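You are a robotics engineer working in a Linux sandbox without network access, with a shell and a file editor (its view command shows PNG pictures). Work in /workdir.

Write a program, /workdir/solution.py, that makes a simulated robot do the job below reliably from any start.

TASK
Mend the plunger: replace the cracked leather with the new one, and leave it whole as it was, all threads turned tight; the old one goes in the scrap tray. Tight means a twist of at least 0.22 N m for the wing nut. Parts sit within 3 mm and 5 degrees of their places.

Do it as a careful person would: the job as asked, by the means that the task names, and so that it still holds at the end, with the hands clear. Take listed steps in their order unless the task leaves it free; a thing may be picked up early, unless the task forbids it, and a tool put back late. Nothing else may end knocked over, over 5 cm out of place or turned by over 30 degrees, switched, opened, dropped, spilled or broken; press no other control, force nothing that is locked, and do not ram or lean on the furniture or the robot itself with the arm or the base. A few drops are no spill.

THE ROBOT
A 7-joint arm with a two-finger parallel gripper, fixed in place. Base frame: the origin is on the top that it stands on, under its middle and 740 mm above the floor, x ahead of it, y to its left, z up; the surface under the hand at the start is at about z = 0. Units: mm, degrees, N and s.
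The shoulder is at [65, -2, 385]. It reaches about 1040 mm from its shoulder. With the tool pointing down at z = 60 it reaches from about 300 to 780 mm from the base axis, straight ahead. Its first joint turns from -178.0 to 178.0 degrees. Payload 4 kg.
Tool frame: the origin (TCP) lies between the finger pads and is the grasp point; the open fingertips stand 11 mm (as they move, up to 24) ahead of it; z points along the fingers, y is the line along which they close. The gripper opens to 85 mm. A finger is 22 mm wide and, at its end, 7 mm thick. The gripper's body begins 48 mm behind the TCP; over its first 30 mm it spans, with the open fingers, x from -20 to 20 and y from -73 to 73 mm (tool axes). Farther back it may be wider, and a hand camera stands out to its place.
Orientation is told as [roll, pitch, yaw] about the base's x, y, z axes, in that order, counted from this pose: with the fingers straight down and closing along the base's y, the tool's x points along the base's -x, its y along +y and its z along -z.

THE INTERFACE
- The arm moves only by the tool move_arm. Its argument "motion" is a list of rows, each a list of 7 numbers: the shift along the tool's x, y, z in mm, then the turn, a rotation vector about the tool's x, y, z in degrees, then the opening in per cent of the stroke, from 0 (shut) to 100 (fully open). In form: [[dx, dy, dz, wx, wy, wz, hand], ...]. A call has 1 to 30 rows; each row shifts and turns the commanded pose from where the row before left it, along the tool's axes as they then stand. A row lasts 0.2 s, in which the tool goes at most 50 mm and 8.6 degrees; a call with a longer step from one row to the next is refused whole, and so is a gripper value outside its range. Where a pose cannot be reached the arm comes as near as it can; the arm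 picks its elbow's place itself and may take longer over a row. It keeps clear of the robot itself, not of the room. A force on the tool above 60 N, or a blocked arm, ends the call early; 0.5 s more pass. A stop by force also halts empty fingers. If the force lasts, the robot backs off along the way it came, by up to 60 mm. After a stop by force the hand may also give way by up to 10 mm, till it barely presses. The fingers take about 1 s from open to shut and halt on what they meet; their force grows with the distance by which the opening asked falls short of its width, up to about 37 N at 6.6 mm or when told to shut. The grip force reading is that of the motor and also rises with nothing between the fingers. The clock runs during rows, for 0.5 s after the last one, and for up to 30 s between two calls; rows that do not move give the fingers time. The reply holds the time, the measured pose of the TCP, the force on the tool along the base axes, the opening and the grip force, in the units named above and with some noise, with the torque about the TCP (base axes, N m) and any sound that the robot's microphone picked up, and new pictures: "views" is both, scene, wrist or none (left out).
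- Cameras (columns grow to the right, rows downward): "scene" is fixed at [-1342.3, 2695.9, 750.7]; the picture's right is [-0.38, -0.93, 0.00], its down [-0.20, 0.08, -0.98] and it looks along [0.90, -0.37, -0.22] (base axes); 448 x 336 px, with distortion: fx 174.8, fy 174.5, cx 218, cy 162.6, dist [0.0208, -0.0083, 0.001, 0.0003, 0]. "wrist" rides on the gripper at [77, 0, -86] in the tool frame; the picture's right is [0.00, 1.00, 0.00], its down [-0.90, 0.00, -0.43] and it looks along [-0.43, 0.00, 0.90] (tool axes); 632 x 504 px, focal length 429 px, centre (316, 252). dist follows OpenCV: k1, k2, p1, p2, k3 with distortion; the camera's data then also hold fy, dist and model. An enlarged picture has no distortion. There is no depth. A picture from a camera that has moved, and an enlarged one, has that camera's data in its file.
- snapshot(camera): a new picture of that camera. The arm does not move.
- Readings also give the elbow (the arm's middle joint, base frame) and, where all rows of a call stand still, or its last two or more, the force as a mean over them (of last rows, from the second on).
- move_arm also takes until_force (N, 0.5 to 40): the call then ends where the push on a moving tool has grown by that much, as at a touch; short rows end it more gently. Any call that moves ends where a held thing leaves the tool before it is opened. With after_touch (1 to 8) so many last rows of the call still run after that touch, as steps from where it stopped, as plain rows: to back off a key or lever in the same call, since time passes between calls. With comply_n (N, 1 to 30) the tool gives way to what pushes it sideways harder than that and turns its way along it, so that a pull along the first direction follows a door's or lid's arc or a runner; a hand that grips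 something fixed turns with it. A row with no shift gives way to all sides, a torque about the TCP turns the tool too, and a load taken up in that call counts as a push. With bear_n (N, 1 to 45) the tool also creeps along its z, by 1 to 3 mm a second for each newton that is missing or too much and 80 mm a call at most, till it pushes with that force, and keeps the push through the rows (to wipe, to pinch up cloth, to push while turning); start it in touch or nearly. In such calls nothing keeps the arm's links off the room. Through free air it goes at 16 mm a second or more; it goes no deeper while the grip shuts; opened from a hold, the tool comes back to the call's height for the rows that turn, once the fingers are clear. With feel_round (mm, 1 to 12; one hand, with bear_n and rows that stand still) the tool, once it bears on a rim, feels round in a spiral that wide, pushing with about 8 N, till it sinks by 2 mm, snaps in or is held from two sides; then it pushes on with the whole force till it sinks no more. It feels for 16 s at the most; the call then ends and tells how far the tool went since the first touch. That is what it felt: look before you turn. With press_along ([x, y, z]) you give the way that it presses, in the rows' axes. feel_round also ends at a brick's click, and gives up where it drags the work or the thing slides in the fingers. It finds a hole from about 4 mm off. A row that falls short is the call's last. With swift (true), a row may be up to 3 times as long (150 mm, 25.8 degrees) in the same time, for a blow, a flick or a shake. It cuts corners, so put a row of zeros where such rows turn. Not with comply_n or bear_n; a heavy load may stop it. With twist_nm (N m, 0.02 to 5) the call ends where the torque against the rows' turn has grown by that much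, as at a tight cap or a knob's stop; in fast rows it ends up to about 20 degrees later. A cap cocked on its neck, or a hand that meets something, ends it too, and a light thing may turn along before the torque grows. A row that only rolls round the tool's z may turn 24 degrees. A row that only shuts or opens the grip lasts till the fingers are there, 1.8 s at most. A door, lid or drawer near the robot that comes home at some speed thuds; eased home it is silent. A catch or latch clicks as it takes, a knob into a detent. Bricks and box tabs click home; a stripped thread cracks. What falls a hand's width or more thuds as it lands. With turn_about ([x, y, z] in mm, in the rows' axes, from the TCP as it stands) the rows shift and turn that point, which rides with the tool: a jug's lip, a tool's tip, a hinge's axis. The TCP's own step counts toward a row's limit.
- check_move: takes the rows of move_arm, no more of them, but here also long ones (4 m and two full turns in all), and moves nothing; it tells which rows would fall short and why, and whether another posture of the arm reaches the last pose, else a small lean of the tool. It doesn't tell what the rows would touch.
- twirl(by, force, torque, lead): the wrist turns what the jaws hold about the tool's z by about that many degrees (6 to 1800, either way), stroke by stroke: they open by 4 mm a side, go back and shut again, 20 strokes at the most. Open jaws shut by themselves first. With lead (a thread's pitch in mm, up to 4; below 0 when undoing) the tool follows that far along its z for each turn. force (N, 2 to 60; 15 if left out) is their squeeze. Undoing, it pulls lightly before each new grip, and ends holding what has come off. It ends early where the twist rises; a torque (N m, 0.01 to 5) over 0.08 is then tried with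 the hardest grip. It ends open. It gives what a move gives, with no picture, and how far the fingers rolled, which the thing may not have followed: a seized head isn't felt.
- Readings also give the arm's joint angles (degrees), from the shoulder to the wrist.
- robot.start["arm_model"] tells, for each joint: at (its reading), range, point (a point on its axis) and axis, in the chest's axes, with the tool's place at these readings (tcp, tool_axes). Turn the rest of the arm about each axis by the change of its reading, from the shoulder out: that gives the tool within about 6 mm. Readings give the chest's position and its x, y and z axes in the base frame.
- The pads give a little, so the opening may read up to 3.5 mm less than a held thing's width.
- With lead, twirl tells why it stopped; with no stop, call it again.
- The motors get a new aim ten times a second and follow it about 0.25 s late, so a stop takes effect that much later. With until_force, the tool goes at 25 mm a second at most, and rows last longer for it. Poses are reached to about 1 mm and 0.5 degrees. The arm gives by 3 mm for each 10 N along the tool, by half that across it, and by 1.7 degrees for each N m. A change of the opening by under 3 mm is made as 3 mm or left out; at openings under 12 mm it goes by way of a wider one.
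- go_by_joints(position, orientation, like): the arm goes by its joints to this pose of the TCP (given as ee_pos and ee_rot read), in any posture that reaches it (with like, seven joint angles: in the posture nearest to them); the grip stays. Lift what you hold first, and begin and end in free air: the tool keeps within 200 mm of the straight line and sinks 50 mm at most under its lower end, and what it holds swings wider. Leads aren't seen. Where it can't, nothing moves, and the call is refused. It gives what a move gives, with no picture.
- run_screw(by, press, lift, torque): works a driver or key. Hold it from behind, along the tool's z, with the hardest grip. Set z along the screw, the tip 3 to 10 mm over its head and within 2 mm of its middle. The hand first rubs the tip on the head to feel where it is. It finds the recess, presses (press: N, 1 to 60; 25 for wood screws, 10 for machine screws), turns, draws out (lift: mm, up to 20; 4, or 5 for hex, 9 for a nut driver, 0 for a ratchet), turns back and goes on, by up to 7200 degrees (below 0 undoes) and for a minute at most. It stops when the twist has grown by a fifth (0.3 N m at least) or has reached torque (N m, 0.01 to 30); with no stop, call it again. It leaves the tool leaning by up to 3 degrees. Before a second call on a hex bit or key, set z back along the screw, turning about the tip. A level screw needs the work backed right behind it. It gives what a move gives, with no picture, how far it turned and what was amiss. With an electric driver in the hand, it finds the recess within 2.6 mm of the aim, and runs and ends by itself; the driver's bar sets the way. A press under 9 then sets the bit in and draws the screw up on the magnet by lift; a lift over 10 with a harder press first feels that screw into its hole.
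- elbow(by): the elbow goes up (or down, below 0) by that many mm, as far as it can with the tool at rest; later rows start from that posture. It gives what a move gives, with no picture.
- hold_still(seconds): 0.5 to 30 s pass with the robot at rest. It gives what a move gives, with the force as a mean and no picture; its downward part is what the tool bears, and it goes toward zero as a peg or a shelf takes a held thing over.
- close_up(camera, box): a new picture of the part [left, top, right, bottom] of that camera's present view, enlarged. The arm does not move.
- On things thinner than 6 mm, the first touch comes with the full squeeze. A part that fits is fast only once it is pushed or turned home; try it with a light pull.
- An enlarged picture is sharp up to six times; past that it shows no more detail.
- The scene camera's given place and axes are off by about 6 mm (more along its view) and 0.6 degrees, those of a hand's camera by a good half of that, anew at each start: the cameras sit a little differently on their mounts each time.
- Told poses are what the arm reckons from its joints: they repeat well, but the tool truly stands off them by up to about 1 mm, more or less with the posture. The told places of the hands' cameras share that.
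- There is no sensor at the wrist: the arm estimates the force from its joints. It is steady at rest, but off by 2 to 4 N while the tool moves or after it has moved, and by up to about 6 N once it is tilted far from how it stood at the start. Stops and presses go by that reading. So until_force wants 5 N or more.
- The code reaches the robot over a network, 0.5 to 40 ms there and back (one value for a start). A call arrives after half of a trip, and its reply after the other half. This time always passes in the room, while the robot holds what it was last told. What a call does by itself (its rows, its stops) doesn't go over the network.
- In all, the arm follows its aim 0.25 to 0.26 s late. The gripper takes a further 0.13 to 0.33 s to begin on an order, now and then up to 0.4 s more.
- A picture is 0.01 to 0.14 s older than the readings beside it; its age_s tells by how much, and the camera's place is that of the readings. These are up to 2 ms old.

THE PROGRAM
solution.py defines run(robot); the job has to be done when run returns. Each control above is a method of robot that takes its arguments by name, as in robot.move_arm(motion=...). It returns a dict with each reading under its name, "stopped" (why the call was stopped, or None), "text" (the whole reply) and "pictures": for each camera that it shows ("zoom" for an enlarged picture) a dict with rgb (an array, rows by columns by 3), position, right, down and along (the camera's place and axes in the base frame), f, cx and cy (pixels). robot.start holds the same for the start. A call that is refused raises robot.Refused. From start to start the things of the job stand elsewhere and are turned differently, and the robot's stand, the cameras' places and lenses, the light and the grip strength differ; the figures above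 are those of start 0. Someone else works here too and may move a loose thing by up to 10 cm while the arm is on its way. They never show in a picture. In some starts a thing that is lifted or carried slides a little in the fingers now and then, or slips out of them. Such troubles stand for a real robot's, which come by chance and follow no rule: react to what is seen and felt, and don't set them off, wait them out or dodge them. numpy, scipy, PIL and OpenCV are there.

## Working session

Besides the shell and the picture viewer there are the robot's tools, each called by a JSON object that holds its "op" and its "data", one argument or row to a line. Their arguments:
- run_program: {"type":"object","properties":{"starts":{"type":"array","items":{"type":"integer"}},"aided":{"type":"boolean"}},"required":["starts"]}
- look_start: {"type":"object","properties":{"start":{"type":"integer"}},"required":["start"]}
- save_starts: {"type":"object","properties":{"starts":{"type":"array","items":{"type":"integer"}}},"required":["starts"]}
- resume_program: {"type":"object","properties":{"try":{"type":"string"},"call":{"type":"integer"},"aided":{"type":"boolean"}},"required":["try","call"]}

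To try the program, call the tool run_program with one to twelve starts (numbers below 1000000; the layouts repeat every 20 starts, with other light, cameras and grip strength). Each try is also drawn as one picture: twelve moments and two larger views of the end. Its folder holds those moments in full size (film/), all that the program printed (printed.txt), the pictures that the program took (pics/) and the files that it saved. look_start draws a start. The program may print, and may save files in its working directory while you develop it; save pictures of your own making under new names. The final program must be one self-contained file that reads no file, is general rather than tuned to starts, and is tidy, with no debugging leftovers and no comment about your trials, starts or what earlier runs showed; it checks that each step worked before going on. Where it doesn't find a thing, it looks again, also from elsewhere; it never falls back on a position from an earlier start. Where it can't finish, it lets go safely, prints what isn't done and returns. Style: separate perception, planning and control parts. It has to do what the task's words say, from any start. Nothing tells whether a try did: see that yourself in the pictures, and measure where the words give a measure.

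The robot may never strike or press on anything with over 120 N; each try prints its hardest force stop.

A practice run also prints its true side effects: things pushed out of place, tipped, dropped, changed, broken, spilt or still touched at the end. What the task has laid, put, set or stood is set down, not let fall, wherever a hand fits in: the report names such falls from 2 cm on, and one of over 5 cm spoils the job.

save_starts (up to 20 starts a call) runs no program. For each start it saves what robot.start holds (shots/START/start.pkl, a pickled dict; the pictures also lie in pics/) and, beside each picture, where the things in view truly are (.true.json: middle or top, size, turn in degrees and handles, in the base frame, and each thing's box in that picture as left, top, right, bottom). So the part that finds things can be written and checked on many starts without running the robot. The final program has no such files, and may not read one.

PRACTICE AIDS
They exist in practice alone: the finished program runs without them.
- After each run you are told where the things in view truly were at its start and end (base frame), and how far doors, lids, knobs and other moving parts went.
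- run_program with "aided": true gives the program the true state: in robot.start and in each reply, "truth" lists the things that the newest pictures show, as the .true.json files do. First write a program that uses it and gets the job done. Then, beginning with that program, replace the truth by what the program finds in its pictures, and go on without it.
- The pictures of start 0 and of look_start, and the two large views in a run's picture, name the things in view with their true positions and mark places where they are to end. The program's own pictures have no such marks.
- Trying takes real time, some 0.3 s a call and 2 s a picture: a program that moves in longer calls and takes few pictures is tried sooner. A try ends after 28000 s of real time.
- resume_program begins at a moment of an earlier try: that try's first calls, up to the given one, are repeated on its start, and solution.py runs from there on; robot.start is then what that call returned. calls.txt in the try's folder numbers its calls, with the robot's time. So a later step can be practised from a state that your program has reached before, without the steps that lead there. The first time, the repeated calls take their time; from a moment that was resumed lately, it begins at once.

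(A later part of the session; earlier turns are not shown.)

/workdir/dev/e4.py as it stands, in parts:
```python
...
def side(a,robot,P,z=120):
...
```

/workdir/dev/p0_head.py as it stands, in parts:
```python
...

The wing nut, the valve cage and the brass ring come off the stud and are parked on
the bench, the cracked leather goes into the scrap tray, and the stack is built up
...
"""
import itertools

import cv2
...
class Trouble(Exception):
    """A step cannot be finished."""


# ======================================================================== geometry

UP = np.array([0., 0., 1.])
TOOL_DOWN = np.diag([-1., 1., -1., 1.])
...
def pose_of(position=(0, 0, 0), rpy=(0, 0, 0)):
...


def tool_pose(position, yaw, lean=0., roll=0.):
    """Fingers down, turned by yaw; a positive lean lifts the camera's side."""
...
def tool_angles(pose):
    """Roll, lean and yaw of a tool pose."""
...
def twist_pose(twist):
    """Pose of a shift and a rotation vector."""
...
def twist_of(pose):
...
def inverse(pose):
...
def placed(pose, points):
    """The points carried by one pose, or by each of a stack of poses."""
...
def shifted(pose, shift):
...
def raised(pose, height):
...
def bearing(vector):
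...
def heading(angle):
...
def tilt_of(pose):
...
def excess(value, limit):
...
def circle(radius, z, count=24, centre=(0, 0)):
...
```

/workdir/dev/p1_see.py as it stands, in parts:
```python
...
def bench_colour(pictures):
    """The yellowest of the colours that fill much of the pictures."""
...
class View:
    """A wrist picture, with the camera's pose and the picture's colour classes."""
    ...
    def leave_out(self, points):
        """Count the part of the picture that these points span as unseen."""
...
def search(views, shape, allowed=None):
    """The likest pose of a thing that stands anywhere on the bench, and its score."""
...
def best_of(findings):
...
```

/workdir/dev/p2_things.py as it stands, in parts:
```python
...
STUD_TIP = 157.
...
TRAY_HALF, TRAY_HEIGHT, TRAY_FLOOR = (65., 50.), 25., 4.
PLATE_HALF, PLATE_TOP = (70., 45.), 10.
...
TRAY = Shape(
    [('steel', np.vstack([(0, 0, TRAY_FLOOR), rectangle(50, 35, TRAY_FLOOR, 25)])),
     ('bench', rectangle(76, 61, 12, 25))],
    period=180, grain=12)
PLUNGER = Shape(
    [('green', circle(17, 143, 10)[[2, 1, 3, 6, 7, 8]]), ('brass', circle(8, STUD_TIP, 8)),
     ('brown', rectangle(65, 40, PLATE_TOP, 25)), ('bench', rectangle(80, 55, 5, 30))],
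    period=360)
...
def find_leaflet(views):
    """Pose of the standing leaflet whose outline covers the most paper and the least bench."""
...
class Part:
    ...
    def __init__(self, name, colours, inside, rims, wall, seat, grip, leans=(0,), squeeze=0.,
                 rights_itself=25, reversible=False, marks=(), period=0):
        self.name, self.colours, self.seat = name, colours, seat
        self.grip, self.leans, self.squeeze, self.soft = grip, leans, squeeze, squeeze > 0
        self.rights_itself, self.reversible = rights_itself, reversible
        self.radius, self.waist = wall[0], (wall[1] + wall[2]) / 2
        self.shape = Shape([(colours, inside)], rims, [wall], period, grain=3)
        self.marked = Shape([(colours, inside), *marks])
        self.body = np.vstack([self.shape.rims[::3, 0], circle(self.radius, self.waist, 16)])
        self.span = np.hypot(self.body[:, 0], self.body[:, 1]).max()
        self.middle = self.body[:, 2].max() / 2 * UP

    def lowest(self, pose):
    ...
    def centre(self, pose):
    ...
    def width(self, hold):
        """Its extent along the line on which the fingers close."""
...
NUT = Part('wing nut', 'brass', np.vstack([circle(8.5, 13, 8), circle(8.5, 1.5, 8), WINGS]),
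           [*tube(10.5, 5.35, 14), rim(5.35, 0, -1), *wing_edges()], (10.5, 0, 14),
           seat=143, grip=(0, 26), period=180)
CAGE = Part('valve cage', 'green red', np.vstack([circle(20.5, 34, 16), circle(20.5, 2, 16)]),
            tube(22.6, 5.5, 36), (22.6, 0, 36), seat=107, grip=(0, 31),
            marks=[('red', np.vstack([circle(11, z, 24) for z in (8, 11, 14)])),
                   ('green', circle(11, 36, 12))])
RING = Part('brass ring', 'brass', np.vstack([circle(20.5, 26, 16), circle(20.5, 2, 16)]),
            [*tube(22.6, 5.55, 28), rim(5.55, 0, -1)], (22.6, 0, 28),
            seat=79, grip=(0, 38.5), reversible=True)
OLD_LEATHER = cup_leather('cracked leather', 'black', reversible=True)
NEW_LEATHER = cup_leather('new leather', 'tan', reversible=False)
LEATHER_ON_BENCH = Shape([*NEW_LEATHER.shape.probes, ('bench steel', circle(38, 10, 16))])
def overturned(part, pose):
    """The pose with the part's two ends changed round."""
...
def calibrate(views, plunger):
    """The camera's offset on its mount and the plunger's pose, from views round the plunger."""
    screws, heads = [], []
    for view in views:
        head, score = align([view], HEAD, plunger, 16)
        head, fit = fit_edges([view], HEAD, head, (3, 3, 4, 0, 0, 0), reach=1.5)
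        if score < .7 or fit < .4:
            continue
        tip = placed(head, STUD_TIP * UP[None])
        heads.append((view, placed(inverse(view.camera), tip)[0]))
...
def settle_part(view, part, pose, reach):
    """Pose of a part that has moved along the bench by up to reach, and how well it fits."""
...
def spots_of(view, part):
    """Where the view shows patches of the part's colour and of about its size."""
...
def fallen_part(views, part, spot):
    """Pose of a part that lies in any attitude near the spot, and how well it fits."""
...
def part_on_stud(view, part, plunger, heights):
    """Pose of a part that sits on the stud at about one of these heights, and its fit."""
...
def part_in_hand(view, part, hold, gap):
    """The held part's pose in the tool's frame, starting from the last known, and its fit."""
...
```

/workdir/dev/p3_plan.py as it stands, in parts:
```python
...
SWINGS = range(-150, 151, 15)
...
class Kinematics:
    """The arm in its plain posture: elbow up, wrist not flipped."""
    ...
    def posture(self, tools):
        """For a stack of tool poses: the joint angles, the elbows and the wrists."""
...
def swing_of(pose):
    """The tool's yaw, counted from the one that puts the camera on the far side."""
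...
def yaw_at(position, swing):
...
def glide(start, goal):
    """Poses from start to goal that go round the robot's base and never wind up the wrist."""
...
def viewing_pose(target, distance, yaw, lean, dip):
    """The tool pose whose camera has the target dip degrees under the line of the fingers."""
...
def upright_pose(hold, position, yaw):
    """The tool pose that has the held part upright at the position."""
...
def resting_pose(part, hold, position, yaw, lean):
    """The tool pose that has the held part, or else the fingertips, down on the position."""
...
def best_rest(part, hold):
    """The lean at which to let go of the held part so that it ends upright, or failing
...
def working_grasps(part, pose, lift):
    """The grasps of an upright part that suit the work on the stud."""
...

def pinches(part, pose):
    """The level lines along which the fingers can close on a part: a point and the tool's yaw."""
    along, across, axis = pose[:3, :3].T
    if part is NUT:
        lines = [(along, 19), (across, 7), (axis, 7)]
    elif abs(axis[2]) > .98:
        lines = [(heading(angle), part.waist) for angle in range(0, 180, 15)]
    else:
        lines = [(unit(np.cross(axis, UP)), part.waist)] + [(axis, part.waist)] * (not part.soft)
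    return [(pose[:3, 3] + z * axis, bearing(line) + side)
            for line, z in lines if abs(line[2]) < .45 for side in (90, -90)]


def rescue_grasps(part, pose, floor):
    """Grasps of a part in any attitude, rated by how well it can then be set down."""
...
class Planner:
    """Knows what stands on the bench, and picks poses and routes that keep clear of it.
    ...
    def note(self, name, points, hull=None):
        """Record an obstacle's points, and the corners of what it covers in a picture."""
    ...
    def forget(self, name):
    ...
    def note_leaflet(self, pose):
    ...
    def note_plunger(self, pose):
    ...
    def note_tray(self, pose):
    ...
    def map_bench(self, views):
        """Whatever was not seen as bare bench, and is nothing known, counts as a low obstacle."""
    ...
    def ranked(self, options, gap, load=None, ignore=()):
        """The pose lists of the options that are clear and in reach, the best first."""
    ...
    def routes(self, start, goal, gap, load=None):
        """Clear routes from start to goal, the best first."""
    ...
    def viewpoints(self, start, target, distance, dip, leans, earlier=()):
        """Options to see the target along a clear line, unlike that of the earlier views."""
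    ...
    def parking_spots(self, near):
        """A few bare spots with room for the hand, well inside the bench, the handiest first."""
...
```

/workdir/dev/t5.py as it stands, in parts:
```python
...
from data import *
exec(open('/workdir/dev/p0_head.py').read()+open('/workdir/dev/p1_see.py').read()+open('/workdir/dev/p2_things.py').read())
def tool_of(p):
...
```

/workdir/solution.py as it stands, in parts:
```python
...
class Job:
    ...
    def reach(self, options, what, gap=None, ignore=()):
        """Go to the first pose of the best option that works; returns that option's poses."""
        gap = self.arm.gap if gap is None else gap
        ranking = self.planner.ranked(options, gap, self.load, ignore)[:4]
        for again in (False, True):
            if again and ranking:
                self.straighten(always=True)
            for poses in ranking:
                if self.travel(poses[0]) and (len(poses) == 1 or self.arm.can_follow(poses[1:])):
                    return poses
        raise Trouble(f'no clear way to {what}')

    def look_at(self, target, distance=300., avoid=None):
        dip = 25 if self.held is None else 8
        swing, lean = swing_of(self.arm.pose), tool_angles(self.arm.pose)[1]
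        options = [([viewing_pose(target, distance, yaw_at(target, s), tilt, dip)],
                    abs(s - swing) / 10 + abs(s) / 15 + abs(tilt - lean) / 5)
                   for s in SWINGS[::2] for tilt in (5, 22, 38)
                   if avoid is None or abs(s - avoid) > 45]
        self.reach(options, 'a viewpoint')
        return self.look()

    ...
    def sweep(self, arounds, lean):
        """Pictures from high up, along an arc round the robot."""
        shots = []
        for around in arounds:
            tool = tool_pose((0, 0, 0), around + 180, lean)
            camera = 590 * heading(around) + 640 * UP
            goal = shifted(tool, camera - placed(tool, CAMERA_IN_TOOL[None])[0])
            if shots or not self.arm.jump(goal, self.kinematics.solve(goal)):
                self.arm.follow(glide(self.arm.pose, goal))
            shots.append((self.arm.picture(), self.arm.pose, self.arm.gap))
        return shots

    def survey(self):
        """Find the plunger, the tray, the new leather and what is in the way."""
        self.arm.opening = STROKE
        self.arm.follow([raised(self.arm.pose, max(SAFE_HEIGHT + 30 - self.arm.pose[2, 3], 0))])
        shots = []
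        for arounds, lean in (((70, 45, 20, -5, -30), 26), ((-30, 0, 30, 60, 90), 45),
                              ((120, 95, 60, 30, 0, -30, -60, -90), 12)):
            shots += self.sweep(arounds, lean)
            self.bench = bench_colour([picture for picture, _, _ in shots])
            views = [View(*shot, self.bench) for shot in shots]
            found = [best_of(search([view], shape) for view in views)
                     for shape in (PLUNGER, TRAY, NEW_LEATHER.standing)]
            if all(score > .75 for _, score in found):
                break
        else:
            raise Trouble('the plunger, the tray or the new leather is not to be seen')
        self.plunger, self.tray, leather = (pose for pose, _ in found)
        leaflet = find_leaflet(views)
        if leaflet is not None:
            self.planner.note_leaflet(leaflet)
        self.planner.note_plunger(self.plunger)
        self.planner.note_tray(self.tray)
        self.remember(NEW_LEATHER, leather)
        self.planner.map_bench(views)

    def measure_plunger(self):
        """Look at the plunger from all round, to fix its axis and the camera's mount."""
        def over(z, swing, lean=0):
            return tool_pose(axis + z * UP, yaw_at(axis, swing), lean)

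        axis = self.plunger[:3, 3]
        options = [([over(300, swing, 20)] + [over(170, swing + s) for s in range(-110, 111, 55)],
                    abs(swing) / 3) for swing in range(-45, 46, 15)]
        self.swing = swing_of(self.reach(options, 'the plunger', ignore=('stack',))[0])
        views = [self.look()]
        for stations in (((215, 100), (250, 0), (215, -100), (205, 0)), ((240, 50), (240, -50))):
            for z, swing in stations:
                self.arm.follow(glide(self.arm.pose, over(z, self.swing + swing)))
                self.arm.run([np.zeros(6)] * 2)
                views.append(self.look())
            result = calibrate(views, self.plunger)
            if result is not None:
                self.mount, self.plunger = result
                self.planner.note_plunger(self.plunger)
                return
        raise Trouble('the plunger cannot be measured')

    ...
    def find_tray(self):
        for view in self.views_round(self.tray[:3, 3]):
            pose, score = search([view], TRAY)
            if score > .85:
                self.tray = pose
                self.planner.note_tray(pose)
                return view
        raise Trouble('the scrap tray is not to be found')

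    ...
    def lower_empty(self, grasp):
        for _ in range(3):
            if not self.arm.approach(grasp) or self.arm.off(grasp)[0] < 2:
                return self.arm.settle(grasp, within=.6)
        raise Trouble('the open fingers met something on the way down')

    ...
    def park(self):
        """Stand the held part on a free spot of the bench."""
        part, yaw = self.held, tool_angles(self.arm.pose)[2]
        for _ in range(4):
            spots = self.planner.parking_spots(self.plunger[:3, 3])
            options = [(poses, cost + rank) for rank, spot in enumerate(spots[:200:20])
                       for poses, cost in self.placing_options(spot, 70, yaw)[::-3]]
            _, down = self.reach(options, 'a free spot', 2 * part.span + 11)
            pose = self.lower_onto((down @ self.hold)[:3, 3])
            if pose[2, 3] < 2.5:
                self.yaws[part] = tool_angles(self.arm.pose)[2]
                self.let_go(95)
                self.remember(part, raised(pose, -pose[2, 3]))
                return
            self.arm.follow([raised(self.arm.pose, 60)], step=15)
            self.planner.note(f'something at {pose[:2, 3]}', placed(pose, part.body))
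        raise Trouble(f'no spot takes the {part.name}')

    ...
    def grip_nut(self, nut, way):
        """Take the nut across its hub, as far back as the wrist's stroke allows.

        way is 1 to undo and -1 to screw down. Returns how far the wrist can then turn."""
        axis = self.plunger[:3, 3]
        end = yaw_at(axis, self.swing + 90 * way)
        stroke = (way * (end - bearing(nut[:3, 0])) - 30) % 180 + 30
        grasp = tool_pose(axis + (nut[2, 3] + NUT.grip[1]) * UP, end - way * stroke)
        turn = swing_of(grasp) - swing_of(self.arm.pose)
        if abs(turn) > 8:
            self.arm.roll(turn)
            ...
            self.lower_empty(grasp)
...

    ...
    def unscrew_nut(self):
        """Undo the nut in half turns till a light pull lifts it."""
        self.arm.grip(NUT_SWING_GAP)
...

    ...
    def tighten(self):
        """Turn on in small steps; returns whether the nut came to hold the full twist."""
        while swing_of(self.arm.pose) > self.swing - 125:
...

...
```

```bash
cd /workdir/dev; cat > p4_ctl.py <<'EOF'
# ========================================================================= control

STROKE = 85.


class Arm:
    """Moves the tool through poses. Every move starts from the measured pose."""

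    def __init__(self, robot):
        self.robot, self.reading = robot, robot.start
        self.opening = self.gap

    @property
    def pose(self):
        roll, lean, yaw = self.reading['ee_rot']
        return tool_pose(self.reading['ee_pos'], yaw, lean, roll)

    @property
    def joints(self):
        return np.array(self.reading['joint angles'])

    @property
    def gap(self):
        return self.reading['finger_gap']

    @property
    def empty(self):
        """Whether the fingers have come to the opening asked, with nothing to stop them."""
        return self.gap < self.opening + 1.5

    @property
    def twist(self):
        """The torque on the tool about the vertical."""
        return self.reading['moment'][2]

    def off(self, pose):
        """The tool's distance and angle from the pose."""
        move = twist_of(inverse(self.pose) @ pose)
        return np.linalg.norm(move[:3]), np.linalg.norm(move[3:])

    def rows(self, poses, step, turn):
        """Rows of at most this shift and turn that lead through the poses."""
        rows, here = [], self.pose
        for pose in poses:
            move = twist_of(inverse(here) @ pose)
            count = int(max(np.linalg.norm(move[:3]) / step, np.linalg.norm(move[3:]) / turn)) + 1
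            for share in np.arange(1, count + 1) / count:
                rows.append(twist_of(inverse(twist_pose(move * (share - 1 / count)))
                                     @ twist_pose(move * share)))
            here = pose
        return rows

    def motion(self, rows):
        hand = float(np.clip(100 * self.opening / STROKE, 0, 100))
        return [[*map(float, row), hand] for row in rows]

    def run(self, rows, **options):
        """Run the rows; returns whether something stopped them."""
        for first in range(0, len(rows), 30):
            try:
                self.reading = self.robot.move_arm(motion=self.motion(rows[first:first + 30]),
                                                   **options)
            except self.robot.Refused as refusal:
                raise Trouble(f'a move was refused: {refusal}') from refusal
            reason = self.reading['stopped']
            if reason and 'held thing' in reason:
                raise Trouble('it slipped out of the fingers')
            if reason:
                return True
        return False

    def follow(self, poses, step=35.):
        if self.run(self.rows(poses, step, 8)):
            raise Trouble(f"the arm met something ({self.reading['stopped']})")

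    def can_follow(self, poses):
        rows = self.rows(poses[::-(len(poses) // 30 + 1)][::-1], 500, 90)
        try:
            return 'fall short' not in self.robot.check_move(motion=self.motion(rows))['text']
        except self.robot.Refused:
            return False

    def settle(self, pose, within):
        for _ in range(3):
            if max(self.off(pose)) < within:
                return
            self.follow([pose], step=15)

    def approach(self, pose):
        """Go gently toward the pose; returns whether a touch ended the move."""
        return self.run(self.rows([pose], 5, 8), until_force=7)

    def wait(self, rows=2):
        self.run([np.zeros(6)] * rows)

    def grip(self, opening):
        self.opening = opening
        self.wait()

    def roll(self, angle, rise=0., rate=20., **options):
        """Turn the upright tool about its own axis, anticlockwise from above."""
        count = int(abs(angle) / rate) + 1
        return self.run([np.array([0, 0, -rise, 0, 0, -angle]) / count] * count, **options)

    def feel_round(self, width):
        """Press down lightly and circle till the load sinks."""
        down = (-UP @ self.pose[:3, :3]).tolist()
        self.run([np.zeros(6)] * 5, bear_n=6, press_along=down, feel_round=width)

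    def jump(self, pose, joints):
        """Go by the joints, in free air, to the pose in the posture nearest to these."""
        try:
            self.reading = self.robot.go_by_joints(
                position=pose[:3, 3].tolist(), orientation=tool_angles(pose).tolist(),
                like=joints.tolist())
        except self.robot.Refused:
            return False
        return True

    def raise_elbow(self):
        """Bring the elbow back up where it has swung far to one side."""
        if abs(self.joints[2]) > 35:
            with contextlib.suppress(self.robot.Refused):
                self.reading = self.robot.elbow(by=250)

    def picture(self):
        return self.robot.snapshot(camera='wrist')['pictures']['wrist']


EOF
cat > p5_job.py <<'EOF'
# ========================================================================= the job

OLD_STACK = (OLD_LEATHER, RING, CAGE, NUT)
NEW_STACK = (NEW_LEATHER, RING, CAGE, NUT)
PITCH = 1.5
NUT_LOOSE = 152.        # the height of the nut's underside where its thread begins
TIGHT = .9              # well over the twist asked for, as the reading can be 0.35 off
SEATED = 2.2            # how far over its seat a part may be measured
GOOD_FIT = .45
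HIGH = 470.             # the hand clears everything on the bench at this height


class Job:
    """Looks at how things stand, does the next thing that is needed, and checks it."""

    def __init__(self, robot):
        self.arm = Arm(robot)
        self.kinematics = Kinematics(robot.start)
        self.planner = Planner(self.kinematics)
        self.bench = self.mount = self.plunger = self.tray = None
        self.poses, self.unsure = {}, set()
        self.part = self.hold = None
        self.goal = self.hover = None
        self.swing = 0.
        self.jammed = self.tight = False

    # ------------------------------------------------------------ what is known

    @property
    def axis(self):
        return self.plunger[:3, 3]

    @property
    def load(self):
        return None if self.hold is None else placed(self.hold, self.part.body)

    def off_axis(self, pose):
        return np.hypot(*(pose[:2, 3] - self.axis[:2]))

    def on_stud(self, pose):
        return self.off_axis(pose) < 6 and NEW_LEATHER.seat - 8 < pose[2, 3] < STUD_TIP + 3

    def floor_at(self, point):
        for pose, half, z in ((self.tray, TRAY_HALF, TRAY_FLOOR),
                              (self.plunger, PLATE_HALF, PLATE_TOP)):
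            if np.all(abs(placed(inverse(pose), point[None])[0, :2]) < half):
                return z
        return 0.

    def in_place(self, part):
        pose = self.poses[part]
        if part is OLD_LEATHER:
            points = abs(placed(inverse(self.tray) @ pose, part.body))
            return np.all(points[:, :2] < np.add(TRAY_HALF, 3)) and points[:, 2].min() < 10
        seated = not self.jammed if part is NUT else pose[2, 3] < part.seat + SEATED
        return self.on_stud(pose) and seated

    def settled(self, part, pose):
        """A loose part's pose, put right where it is nearly upright or nearly on the floor."""
        if part is RING and tilt_of(pose) > 90:
            pose = overturned(part, pose)
        if tilt_of(pose) < 7:
            pose = pose_of(part.centre(pose) - part.middle, (0, 0, bearing(pose[:3, 0])))
        height = part.lowest(pose) - self.floor_at(part.centre(pose))
        return raised(pose, -height) if abs(height) < 5 else pose

    def remember(self, part, pose):
        self.unsure.discard(part)
        self.planner.forget(part.name)
        if not self.on_stud(pose):
            pose = self.settled(part, pose)
            self.planner.note(part.name, placed(pose, part.body), placed(pose, 1.1 * part.body))
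        self.poses[part] = pose

    # ------------------------------------------------------------ getting about

    def travel(self, poses):
        """Go to the first of the poses if the way there, and on through the rest, is open."""
        for route in self.planner.routes(self.arm.pose, poses[0], self.arm.gap, self.load)[:3]:
            if self.arm.can_follow(route + poses[1:]):
                self.hover = None
                self.arm.follow(route)
                self.arm.raise_elbow()
                self.arm.settle(poses[0], within=1.5)
                return max(self.arm.off(poses[0])) < 3
        return False

    def reach(self, options, what, gap=None, ignore=()):
        """Go to the first pose of the best option that works; returns that option's poses."""
        self.arm.raise_elbow()
        for _ in range(2):
            for poses in self.planner.ranked(options, gap or self.arm.gap, self.load, ignore)[:8]:
                self.goal = poses[-1]
                if self.travel(poses):
                    self.hover = poses[0]
                    return poses
                self.planner.shunned.append(self.goal)
            self.unflip()
        raise Trouble(f'there is no clear way to {what}')

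    def back_off(self):
        """Return the way the hand came down, without turning."""
        shift = 30 * UP if self.hover is None else (self.hover - self.arm.pose)[:3, 3]
        if np.hypot(*shift[:2]) < 10:
            shift = max(shift[2], 0) * UP
        self.arm.follow([shifted(self.arm.pose, shift)], step=10)

    def unflip(self):
        """Bring a flipped wrist back to the plain posture, high over the bench."""
        if self.arm.joints[5] > 0 and abs(self.arm.joints[4]) < 130:
            return
        around, self.hover = bearing(self.arm.pose[:3, 3]), None
        self.arm.follow([raised(self.arm.pose, excess(HIGH, self.arm.pose[2, 3]))])
        upright = tool_pose((0, 0, 0), around + 180 + swing_of(self.arm.pose))
        for outward in (35, 50):
            pose = shifted(twist_pose(np.r_[0, 0, 0, outward * heading(around - 90)]) @ upright,
                           600 * heading(around) + HIGH * UP)
            self.arm.follow(glide(self.arm.pose, pose))
            if self.arm.jump(pose, self.kinematics.posture(pose[None])[0][0]):
                return

    def look(self, without=()):
        """A view from where the hand is, with the things named left out of it."""
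        view = View(self.arm.picture(), self.arm.pose, self.arm.gap, self.bench, self.mount)
        for name in self.planner.hulls.keys() & set(without):
            view.leave_out(self.planner.hulls[name])
        return view

    def look_at(self, target, distance, leans=(-10, 5, 22, 38, 55), earlier=(), without=()):
        dip = 25 if self.hold is None else 3
        self.reach(self.planner.viewpoints(self.arm.pose, target, distance, dip, leans, earlier),
                   'a viewpoint')
        return self.look(without)

    def views_round(self, spot, distance, without):
        """Views of the spot, and then of the bench farther and farther round it."""
        spot = spot * (1, 1, 0)
        targets = [(spot, distance), (spot, 520)]
        targets += [(spot + away * heading(angle), 520)
                    for away, step in ((220, 60), (480, 40)) for angle in range(0, 360, step)]
        for target, distance in targets:
            if 220 < np.linalg.norm(target) < 1000:
                with contextlib.suppress(NoWay):
                    yield self.look_at(target, distance, without=without)

    # ------------------------------------------------------------ finding things

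    def sweep(self, arounds, lean):
        """Pictures from high up, along an arc round the robot."""
        shots = []
        for around in arounds:
            goal = viewing_pose(590 * heading(around) + 640 * UP, 0, around + 180, lean, 0)
            if shots or not self.arm.jump(goal, self.kinematics.posture(goal[None])[0][0]):
                self.arm.follow(glide(self.arm.pose, goal))
            shots.append((self.arm.picture(), self.arm.pose, self.arm.gap))
        return shots

    def survey(self):
        """Find the plunger, the tray, the new leather and what is in the way."""
        self.arm.opening = STROKE
        self.arm.follow([raised(self.arm.pose, excess(HIGH, self.arm.pose[2, 3]))])
        shots = []
        for arounds, lean in (((70, 45, 20, -5, -30), 26), ((-30, 0, 30, 60, 90), 45),
                              ((120, 95, 60, 30, 0, -30, -60, -90), 12)):
            shots += self.sweep(arounds, lean)
            self.bench = bench_colour([picture for picture, _, _ in shots])
            views = [View(*shot, self.bench) for shot in shots]
            found = [best_of(search([view], shape) for view in views)
                     for shape in (PLUNGER, TRAY, LEATHER_ON_BENCH)]
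            if all(score > .75 for _, score in found):
                break
        else:
            raise Trouble('the plunger, the tray or the new leather is not to be seen')
        self.plunger, self.tray, leather = (pose for pose, _ in found)
        leaflet = find_leaflet(views)
        if leaflet is not None:
            self.planner.note_leaflet(leaflet)
        self.planner.note_plunger(self.plunger)
        self.planner.note_tray(self.tray)
        self.remember(NEW_LEATHER, leather)
        self.planner.map_bench(views)

    def measure_plunger(self):
        """Look at the plunger from all round, to fix its axis and the camera's mount."""
        def over(z, swing, lean=0):
            return tool_pose(self.axis + z * UP, yaw_at(self.axis, swing), lean)

        options = [([over(300, swing, 20)] + [over(170, swing + s) for s in range(-110, 111, 55)],
                    abs(swing) / 3) for swing in range(-30, 31, 10)]
        self.swing = swing_of(self.reach(options, 'the plunger', ignore=('stack',))[0])
        views = [self.look()]
        for stations in (((215, 100), (250, 0), (215, -100), (205, 0)), ((240, 50), (240, -50))):
            for z, swing in stations:
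                self.arm.follow(glide(self.arm.pose, over(z, self.swing + swing)))
                self.arm.wait()
                views.append(self.look())
            result = calibrate(views, self.plunger)
            if result is not None:
                self.mount, self.plunger = result
                self.planner.note_plunger(self.plunger)
                for part in OLD_STACK:
                    self.remember(part, raised(self.plunger, part.seat))
                return
        raise Trouble('the plunger cannot be measured')

    def find_tray(self):
        for view in self.views_round(self.tray[:3, 3], 280, self.planner.hulls):
            if self.hold is not None:
                view.leave_out(placed(self.arm.pose, self.load))
            pose, score = search([view], TRAY)
            if score > .85:
                self.tray = pose
                return self.planner.note_tray(pose)
        raise Trouble('the scrap tray is not to be found')

    def find_on_stud(self, part):
        """Look from the side for the part on the stud; returns whether it is there."""
        views = []
        for _ in range(2):
            views.append(self.look_at(self.axis + 130 * UP, 220, (-15, -5, 10), views))
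            heights = np.arange(part.seat, STUD_TIP + 1, 3)
            pose, fit = part_on_stud(views[-1], part, self.plunger, heights)
            if fit > GOOD_FIT:
                self.remember(part, pose)
                return True
        return False

    def find(self, part):
        """Look for a part that may have fallen or been moved, round where it last was."""
        last, tried = self.poses[part], [self.axis + 1000 * UP]
        self.planner.forget(part.name)
        self.arm.grip(STROKE)
        if self.off_axis(last) < 50 and last[2, 3] > 60 and self.find_on_stud(part):
            return
        beside = self.planner.hulls.keys() - {'leaflet'}
        for view in self.views_round(last[:3, 3], 380, self.planner.hulls):
            spots = spots_of(view, part)
            for spot in spots[np.argsort(np.linalg.norm(spots - last[:3, 3], axis=1))][:4]:
                if np.linalg.norm(tried - spot, axis=1).min() < 25:
                    continue
                tried.append(spot)
                views = []
                with contextlib.suppress(NoWay):
                    for _ in range(3):
                        views.append(self.look_at(spot, 230, earlier=views, without=beside))
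                pose, fit = fallen_part(views + [view] * (len(views) < 2), part, spot)
                if fit > GOOD_FIT:
                    return self.remember(part, pose)
        raise Trouble('it is not to be found')

    # ------------------------------------------------------------ holding parts

    def lower_empty(self, grasp):
        for _ in range(3):
            if not self.arm.approach(grasp):
                return self.arm.settle(grasp, within=.6)
            if self.arm.off(grasp)[0] < 3:
                return
        raise Trouble('the open fingers met something on the way down')

    def close_on(self, pose):
        """Grip the part, which is at this pose between the open fingers."""
        self.arm.grip(self.part.squeeze)
        hold = inverse(self.arm.pose) @ pose
        if self.arm.empty or not -9 < self.arm.gap - self.part.width(hold) < 3:
            raise Trouble('the fingers did not close on it')
        sides = placed(hold, self.part.body)[:, 1]
        self.hold = shifted(hold, (0, -(sides.min() + sides.max()) / 2, 0))
        self.planner.forget(self.part.name)

    def check_hold(self):
        """See whether the part has slid in the fingers; returns its pose."""
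        if self.arm.empty:
            raise Trouble('it is no longer in the fingers')
        hold, fit = part_in_hand(self.look(), self.part, self.hold, self.arm.gap)
        slide = twist_of(inverse(self.hold) @ hold)
        if fit > GOOD_FIT and (np.linalg.norm(slide[:3]) > 2 or np.linalg.norm(slide[3:]) > 3.5):
            self.hold = hold
        return self.arm.pose @ self.hold

    def open_hand(self):
        if self.hold is not None:
            self.poses[self.part], self.hold = self.arm.pose @ self.hold, None
        self.arm.grip(self.part.opening)

    def let_go(self):
        """Release the part, draw back and see whether it has stayed as it was put."""
        self.open_hand()
        self.back_off()
        part, pose = self.part, self.poses[self.part]
        if self.on_stud(pose):
            pose, fit = part_on_stud(self.look(), part, self.plunger, pose[2, 3] + np.r_[-3, 0])
            if fit > GOOD_FIT and (part is NUT or pose[2, 3] < part.seat + SEATED):
                self.remember(part, pose)
        elif tilt_of(self.settled(part, pose)) < 1:
            pose, fit = settle_part(self.look(), part, self.settled(part, pose), 6)
            if fit > GOOD_FIT:
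                self.remember(part, pose)

    def free_hand(self):
        """After a mishap: set down what is still in the fingers, and draw the hand back."""
        self.arm.wait(6)
        if self.hold is None or self.arm.empty or (
                self.part is NUT and self.on_stud(self.arm.pose @ self.hold)):
            self.open_hand()
            self.back_off()
        else:
            self.back_off()
            self.park()

    # ------------------------------------------------------------ on the bench

    def pick_up(self):
        """Take the part from the bench, looking again on the way down.

        Returns false if it turns out to lie a little way off, so that the plan is stale."""
        part, pose = self.part, self.poses[self.part]
        floor = min(part.lowest(pose), self.floor_at(part.centre(pose)))
        options = [(poses, cost + 90) for poses, cost in rescue_grasps(part, pose, floor)]
        if tilt_of(pose) < 1 and part is not OLD_LEATHER:
            options += working_grasps(part, pose, 65)
        self.arm.grip(part.opening)
        _, halfway, grasp = self.reach(options, 'it', ignore=(part.name,))
        seen, fit = settle_part(self.look(), part, pose, 14)
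        if fit < GOOD_FIT:
            raise Trouble('it is not where it was')
        move = seen @ inverse(pose)
        if np.linalg.norm(part.centre(seen) - part.centre(pose)) < 6:
            self.arm.follow([move @ halfway], step=15)
            self.lower_empty(move @ grasp)
            last, fit = settle_part(self.look(), part, seen, 4)
            if fit < GOOD_FIT or np.linalg.norm(part.centre(last) - part.centre(seen)) < 2.5:
                self.close_on(last if fit > GOOD_FIT else seen)
                self.back_off()
                self.check_hold()
                return True
            self.back_off()
            seen = last
        self.remember(part, seen)
        return False

    def set_down(self, spots, what):
        """Lower the held part onto the best of the spots till it touches, and let go."""
        part, options = self.part, []
        lean = best_rest(part, self.hold)[0]
        for (spot, cost), swing in itertools.product(spots, SWINGS[::2]):
            down = resting_pose(part, self.hold, spot, yaw_at(spot, swing), lean)
            options.append(([raised(down, 65), raised(down, 3)], cost + abs(swing) / 8))
        hover, _ = self.reach(options, what, part.opening)
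        spot = part.centre(hover @ self.hold) * (1, 1, 0)
        self.check_hold()
        down = resting_pose(part, self.hold, spot + self.floor_at(spot) * UP,
                            tool_angles(hover)[2], best_rest(part, self.hold)[0])
        self.arm.follow([raised(down, 22)], step=15)
        for _ in range(3):
            self.arm.approach(raised(down, -4))
            if self.arm.pose[2, 3] < down[2, 3] + 2.5:
                break
        if self.arm.pose[2, 3] > down[2, 3] + 9:
            self.planner.note(f'something at {spot}', circle(part.span, 10, centre=spot))
            raise Trouble(f'something is in the way at {what}')
        self.let_go()

    def park(self):
        self.set_down(self.planner.parking_spots(self.arm.pose[:3, 3]), 'a free spot')

    def scrap(self):
        self.find_tray()
        self.set_down([(self.tray[:3, 3] + TRAY_FLOOR * UP, 0)], 'the tray')
        self.find_tray()

    # ------------------------------------------------------------ on the stud

    def take_off_stud(self):
        pose = self.poses[self.part]
        self.arm.grip(self.part.opening)
        options = working_grasps(self.part, pose, STUD_TIP + 22 - pose[2, 3])
        *_, grasp = self.reach(options, 'the stud', ignore=('stack',))
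        self.lower_empty(grasp)
        self.close_on(pose)
        self.back_off()
        self.check_hold()

    def slide_on(self):
        """Slide the held part down the stud, turned as it was before if that is easy."""
        part = self.part
        rest = NUT_LOOSE if part is NUT else part.seat
        as_before = bearing(self.plunger[:3, 0]) - bearing(
            (upright_pose(self.hold, self.axis, 0) @ self.hold)[:3, 0])
        options = []
        for yaw in [yaw_at(self.axis, swing) for swing in SWINGS] + [as_before] * (part is CAGE):
            down = upright_pose(self.hold, self.axis + rest * UP, yaw)
            options.append(([raised(down, STUD_TIP + 22 - rest), down],
                            abs(swing_of(down)) / 8 - 10 * (yaw == as_before)))
        hover, _ = self.reach(options, 'the stud', part.opening, ignore=('stack', 'stand'))
        for _ in range(4):
            self.check_hold()
            if not suits_stud(part, self.hold, self.arm.gap):
                raise Trouble('it has slid too far in the fingers')
            above = self.axis + (STUD_TIP + 5) * UP
            self.arm.settle(upright_pose(self.hold, above, tool_angles(hover)[2]), within=.3)
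            if self.work_down(rest):
                return self.let_go()
            self.back_off()
        raise Trouble('it does not go onto the stud')

    def work_down(self, rest):
        """Lower the part, feeling round where it catches; returns whether it got home."""
        pose = self.arm.pose @ self.hold
        for _ in range(5):
            self.arm.approach(raised(self.arm.pose, rest - 3 - (self.arm.pose @ self.hold)[2, 3]))
            pose = self.check_hold()
            if pose[2, 3] < rest + 1.7 or tilt_of(pose) > 8 or self.off_axis(pose) > 4.5:
                break
            self.arm.feel_round(4 if pose[2, 3] > STUD_TIP - 6 else 2)
        return pose[2, 3] < rest + (1.7 if self.part is NUT else 4.5)

    # ------------------------------------------------------------ the wing nut

    def see_nut(self, height):
        for attempt in range(3):
            heights = height + np.arange(-2, 2.1, 2) * (1 + attempt)
            pose, fit = part_on_stud(self.look(), NUT, self.plunger, heights)
            if fit > .4:
                self.poses[NUT] = pose
                return pose
            self.arm.roll(-20 * np.sign(swing_of(self.arm.pose)))
        raise Trouble('it is not to be seen on the stud')

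    def come_to_nut(self):
        self.arm.grip(NUT.opening)
        hover = tool_pose(self.axis + (STUD_TIP + 48) * UP, yaw_at(self.axis, self.swing))
        self.reach([([hover, raised(hover, -35)], 0)], 'the stud', ignore=('stack',))
        return self.see_nut(self.poses[NUT][2, 3])

    def grip_nut(self, nut, way):
        """Take the nut across its hub, as far back as the wrist's stroke allows.

        way is 1 to undo and -1 to screw down. Returns how far the wrist can then turn."""
        end = yaw_at(self.axis, self.swing + 90 * way)
        stroke = (way * (end - bearing(nut[:3, 0])) - 30) % 180 + 30
        grasp = tool_pose(self.axis + (nut[2, 3] + NUT.grip[1]) * UP, end - way * stroke)
        turn = swing_of(grasp) - swing_of(self.arm.pose)
        if abs(turn) > 8:
            self.arm.roll(turn)
        if self.arm.pose[2, 3] > grasp[2, 3] + 6:
            self.arm.settle(raised(grasp, self.arm.pose[2, 3] - grasp[2, 3]), within=1)
            self.lower_empty(grasp)
        self.arm.settle(grasp, within=.6)
        self.close_on(nut)
        return stroke

    def swing_back(self, way):
        self.open_hand()
        self.arm.roll(self.swing - 90 * way - swing_of(self.arm.pose), rate=23)

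    def unscrew(self):
        """Undo the nut in half turns till a light pull lifts it."""
        nut = self.come_to_nut()
        for _ in range(24):
            stroke = self.grip_nut(nut, 1)
            rise = PITCH * stroke / 360
            self.arm.roll(stroke, rise, rate=15 if nut[2, 3] < NUT.seat + 1 else 20)
            height = nut[2, 3] + rise
            if height > NUT_LOOSE - PITCH / 2:
                before = self.arm.pose
                held_back = self.arm.approach(raised(before, 5))
                if not held_back and self.check_hold()[2, 3] > height + 3:
                    self.jammed = False
                    self.back_off()
                    self.check_hold()
                    return
                self.arm.follow([before])
            self.swing_back(1)
            nut = self.see_nut(height)
        raise Trouble('it does not come off')

    def screw_down(self):
        """Run the nut down in half turns and tighten it on its seat."""
        nut, stops = self.come_to_nut(), 0
        for _ in range(24):
            stroke = self.grip_nut(nut, -1)
            drop = PITCH * stroke / 360
            seating = nut[2, 3] - drop < NUT.seat + 1.6
            push = 1. * (nut[2, 3] > NUT_LOOSE - 1)
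            met = self.arm.roll(-stroke, -drop - push, rate=8 if seating else 18, twist_nm=.45)
            if met and seating and self.tighten():
                self.tight = True
                return self.let_go()
            stops = stops + 1 if met and not seating else 0
            if stops == 3:
                break
            self.swing_back(-1)
            nut = self.see_nut(nut[2, 3] - drop / 2)
        self.jammed = True
        self.unsure.add(CAGE)
        raise Trouble('it does not run down to its seat')

    def tighten(self):
        """Turn on in small steps; returns whether the nut came to hold the full twist."""
        while swing_of(self.arm.pose) > self.swing - 120:
            if self.arm.twist > TIGHT:
                return True
            self.arm.roll(-5, rate=3)
        return False

    # ------------------------------------------------------------ the order of work

    def remove(self):
        """Take the part off the stud, or from where it fell, and put it away."""
        if not self.on_stud(self.poses[self.part]):
            if not self.pick_up():
                return
        elif self.part is NUT:
            self.unscrew()
        else:
            self.take_off_stud()
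        if self.part is OLD_LEATHER:
            self.scrap()
        else:
            self.park()

    def add(self):
        """Put the part on the stud; if it lies badly for that, set it down better first."""
        if self.pick_up():
            if suits_stud(self.part, self.hold, self.arm.gap):
                self.slide_on()
            else:
                self.park()

    def next_step(self):
        """The part to deal with next and what to do with it; None once the job is done."""
        stack = sorted((part for part, pose in self.poses.items() if self.on_stud(pose)),
                       key=lambda part: self.poses[part][2, 3])
        if not all(part is wanted and self.in_place(part) for part, wanted in zip(stack, NEW_STACK)):
            return stack[-1], self.remove
        if not self.in_place(OLD_LEATHER):
            return OLD_LEATHER, self.remove
        if len(stack) < len(NEW_STACK):
            return NEW_STACK[len(stack)], self.add
        return None if self.tight else (NUT, self.screw_down)

    def work(self):
        self.survey()
        self.measure_plunger()
        mishap = False
        for _ in range(45):
            try:
                if mishap:
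                    self.free_hand()
                    mishap = False
                self.unflip()
                for self.part in list(self.unsure):
                    self.find(self.part)
                step = self.next_step()
                if step is None:
                    return
                self.part, action = step
                self.unsure.add(self.part)
                action()
            except Trouble as trouble:
                print(f'Trouble with the {self.part.name}: {trouble}.')
                self.planner.shunned.append(self.goal)
                mishap = True
        raise Trouble('too much went wrong')

    def withdraw(self):
        """Leave the hand empty and well clear of the work."""
        for _ in range(3):
            with contextlib.suppress(Trouble):
                if self.hold is not None or not self.arm.empty:
                    self.free_hand()
                self.arm.follow([raised(self.arm.pose, excess(300, self.arm.pose[2, 3]))])
                return

    def left_to_do(self):
        def placed_right(part):
            return self.mount is not None and part not in self.unsure and self.in_place(part)

        done = {'the cracked leather is not in the scrap tray': placed_right(OLD_LEATHER),
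                **{f'the {part.name} is not in its place': placed_right(part) for part in NEW_STACK},
                'the wing nut is not tightened': self.tight}
        return [task for task, is_done in done.items() if not is_done]


def run(robot):
    job = Job(robot)
    try:
        job.work()
    except Trouble as trouble:
        print(f'Giving up: {trouble}.')
    job.withdraw()
    left = job.left_to_do()
    print('Not done: ' + '; '.join(left) + '.' if left else 'The plunger is mended.')
EOF
python3 - <<'EOF'
p='/workdir/dev/p0_head.py';s=open(p).read()
s=s.replace('import itertools\n','import contextlib\nimport itertools\n')
s=s.replace('''    """A step cannot be finished."""
''','''    """A step cannot be finished."""


class NoWay(Trouble):
    """None of the poses that would serve can be reached."""
''')
open(p,'w').write(s)
p='/workdir/dev/p5_job.py';s=open(p).read()
s=s.replace("raise Trouble(f'there is no clear way to {what}')","raise NoWay(f'there is no clear way to {what}')")
open(p,'w').write(s)
p='/workdir/dev/p2_things.py';s=open(p).read()
s=s.replace('''        self.middle = self.body''','''        self.opening = 2 * self.span + 12
        self.middle = self.body''')
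open(p,'w').write(s)
p='/workdir/dev/p3_plan.py';s=open(p).read()
s=s.replace('''def pinches(part, pose):''','''def suits_stud(part, hold, gap):
    """Whether the part is held nearly enough as for the work on the stud."""
    tool = upright_pose(hold, np.zeros(3), 0)
    roll, lean, _ = tool_angles(tool)
    return (abs(roll) < 6 and part.leans[0] - 9 < lean < part.leans[-1] + 9
            and -3 < tool[2, 3] - part.grip[1] < 7 and np.hypot(*tool[:2, 3]) < 10
            and -9 * part.soft - 3 < gap - 2 * part.radius < 3)


def pinches(part, pose):''')
open(p,'w').write(s)
EOF
```

```text
(no output)
```

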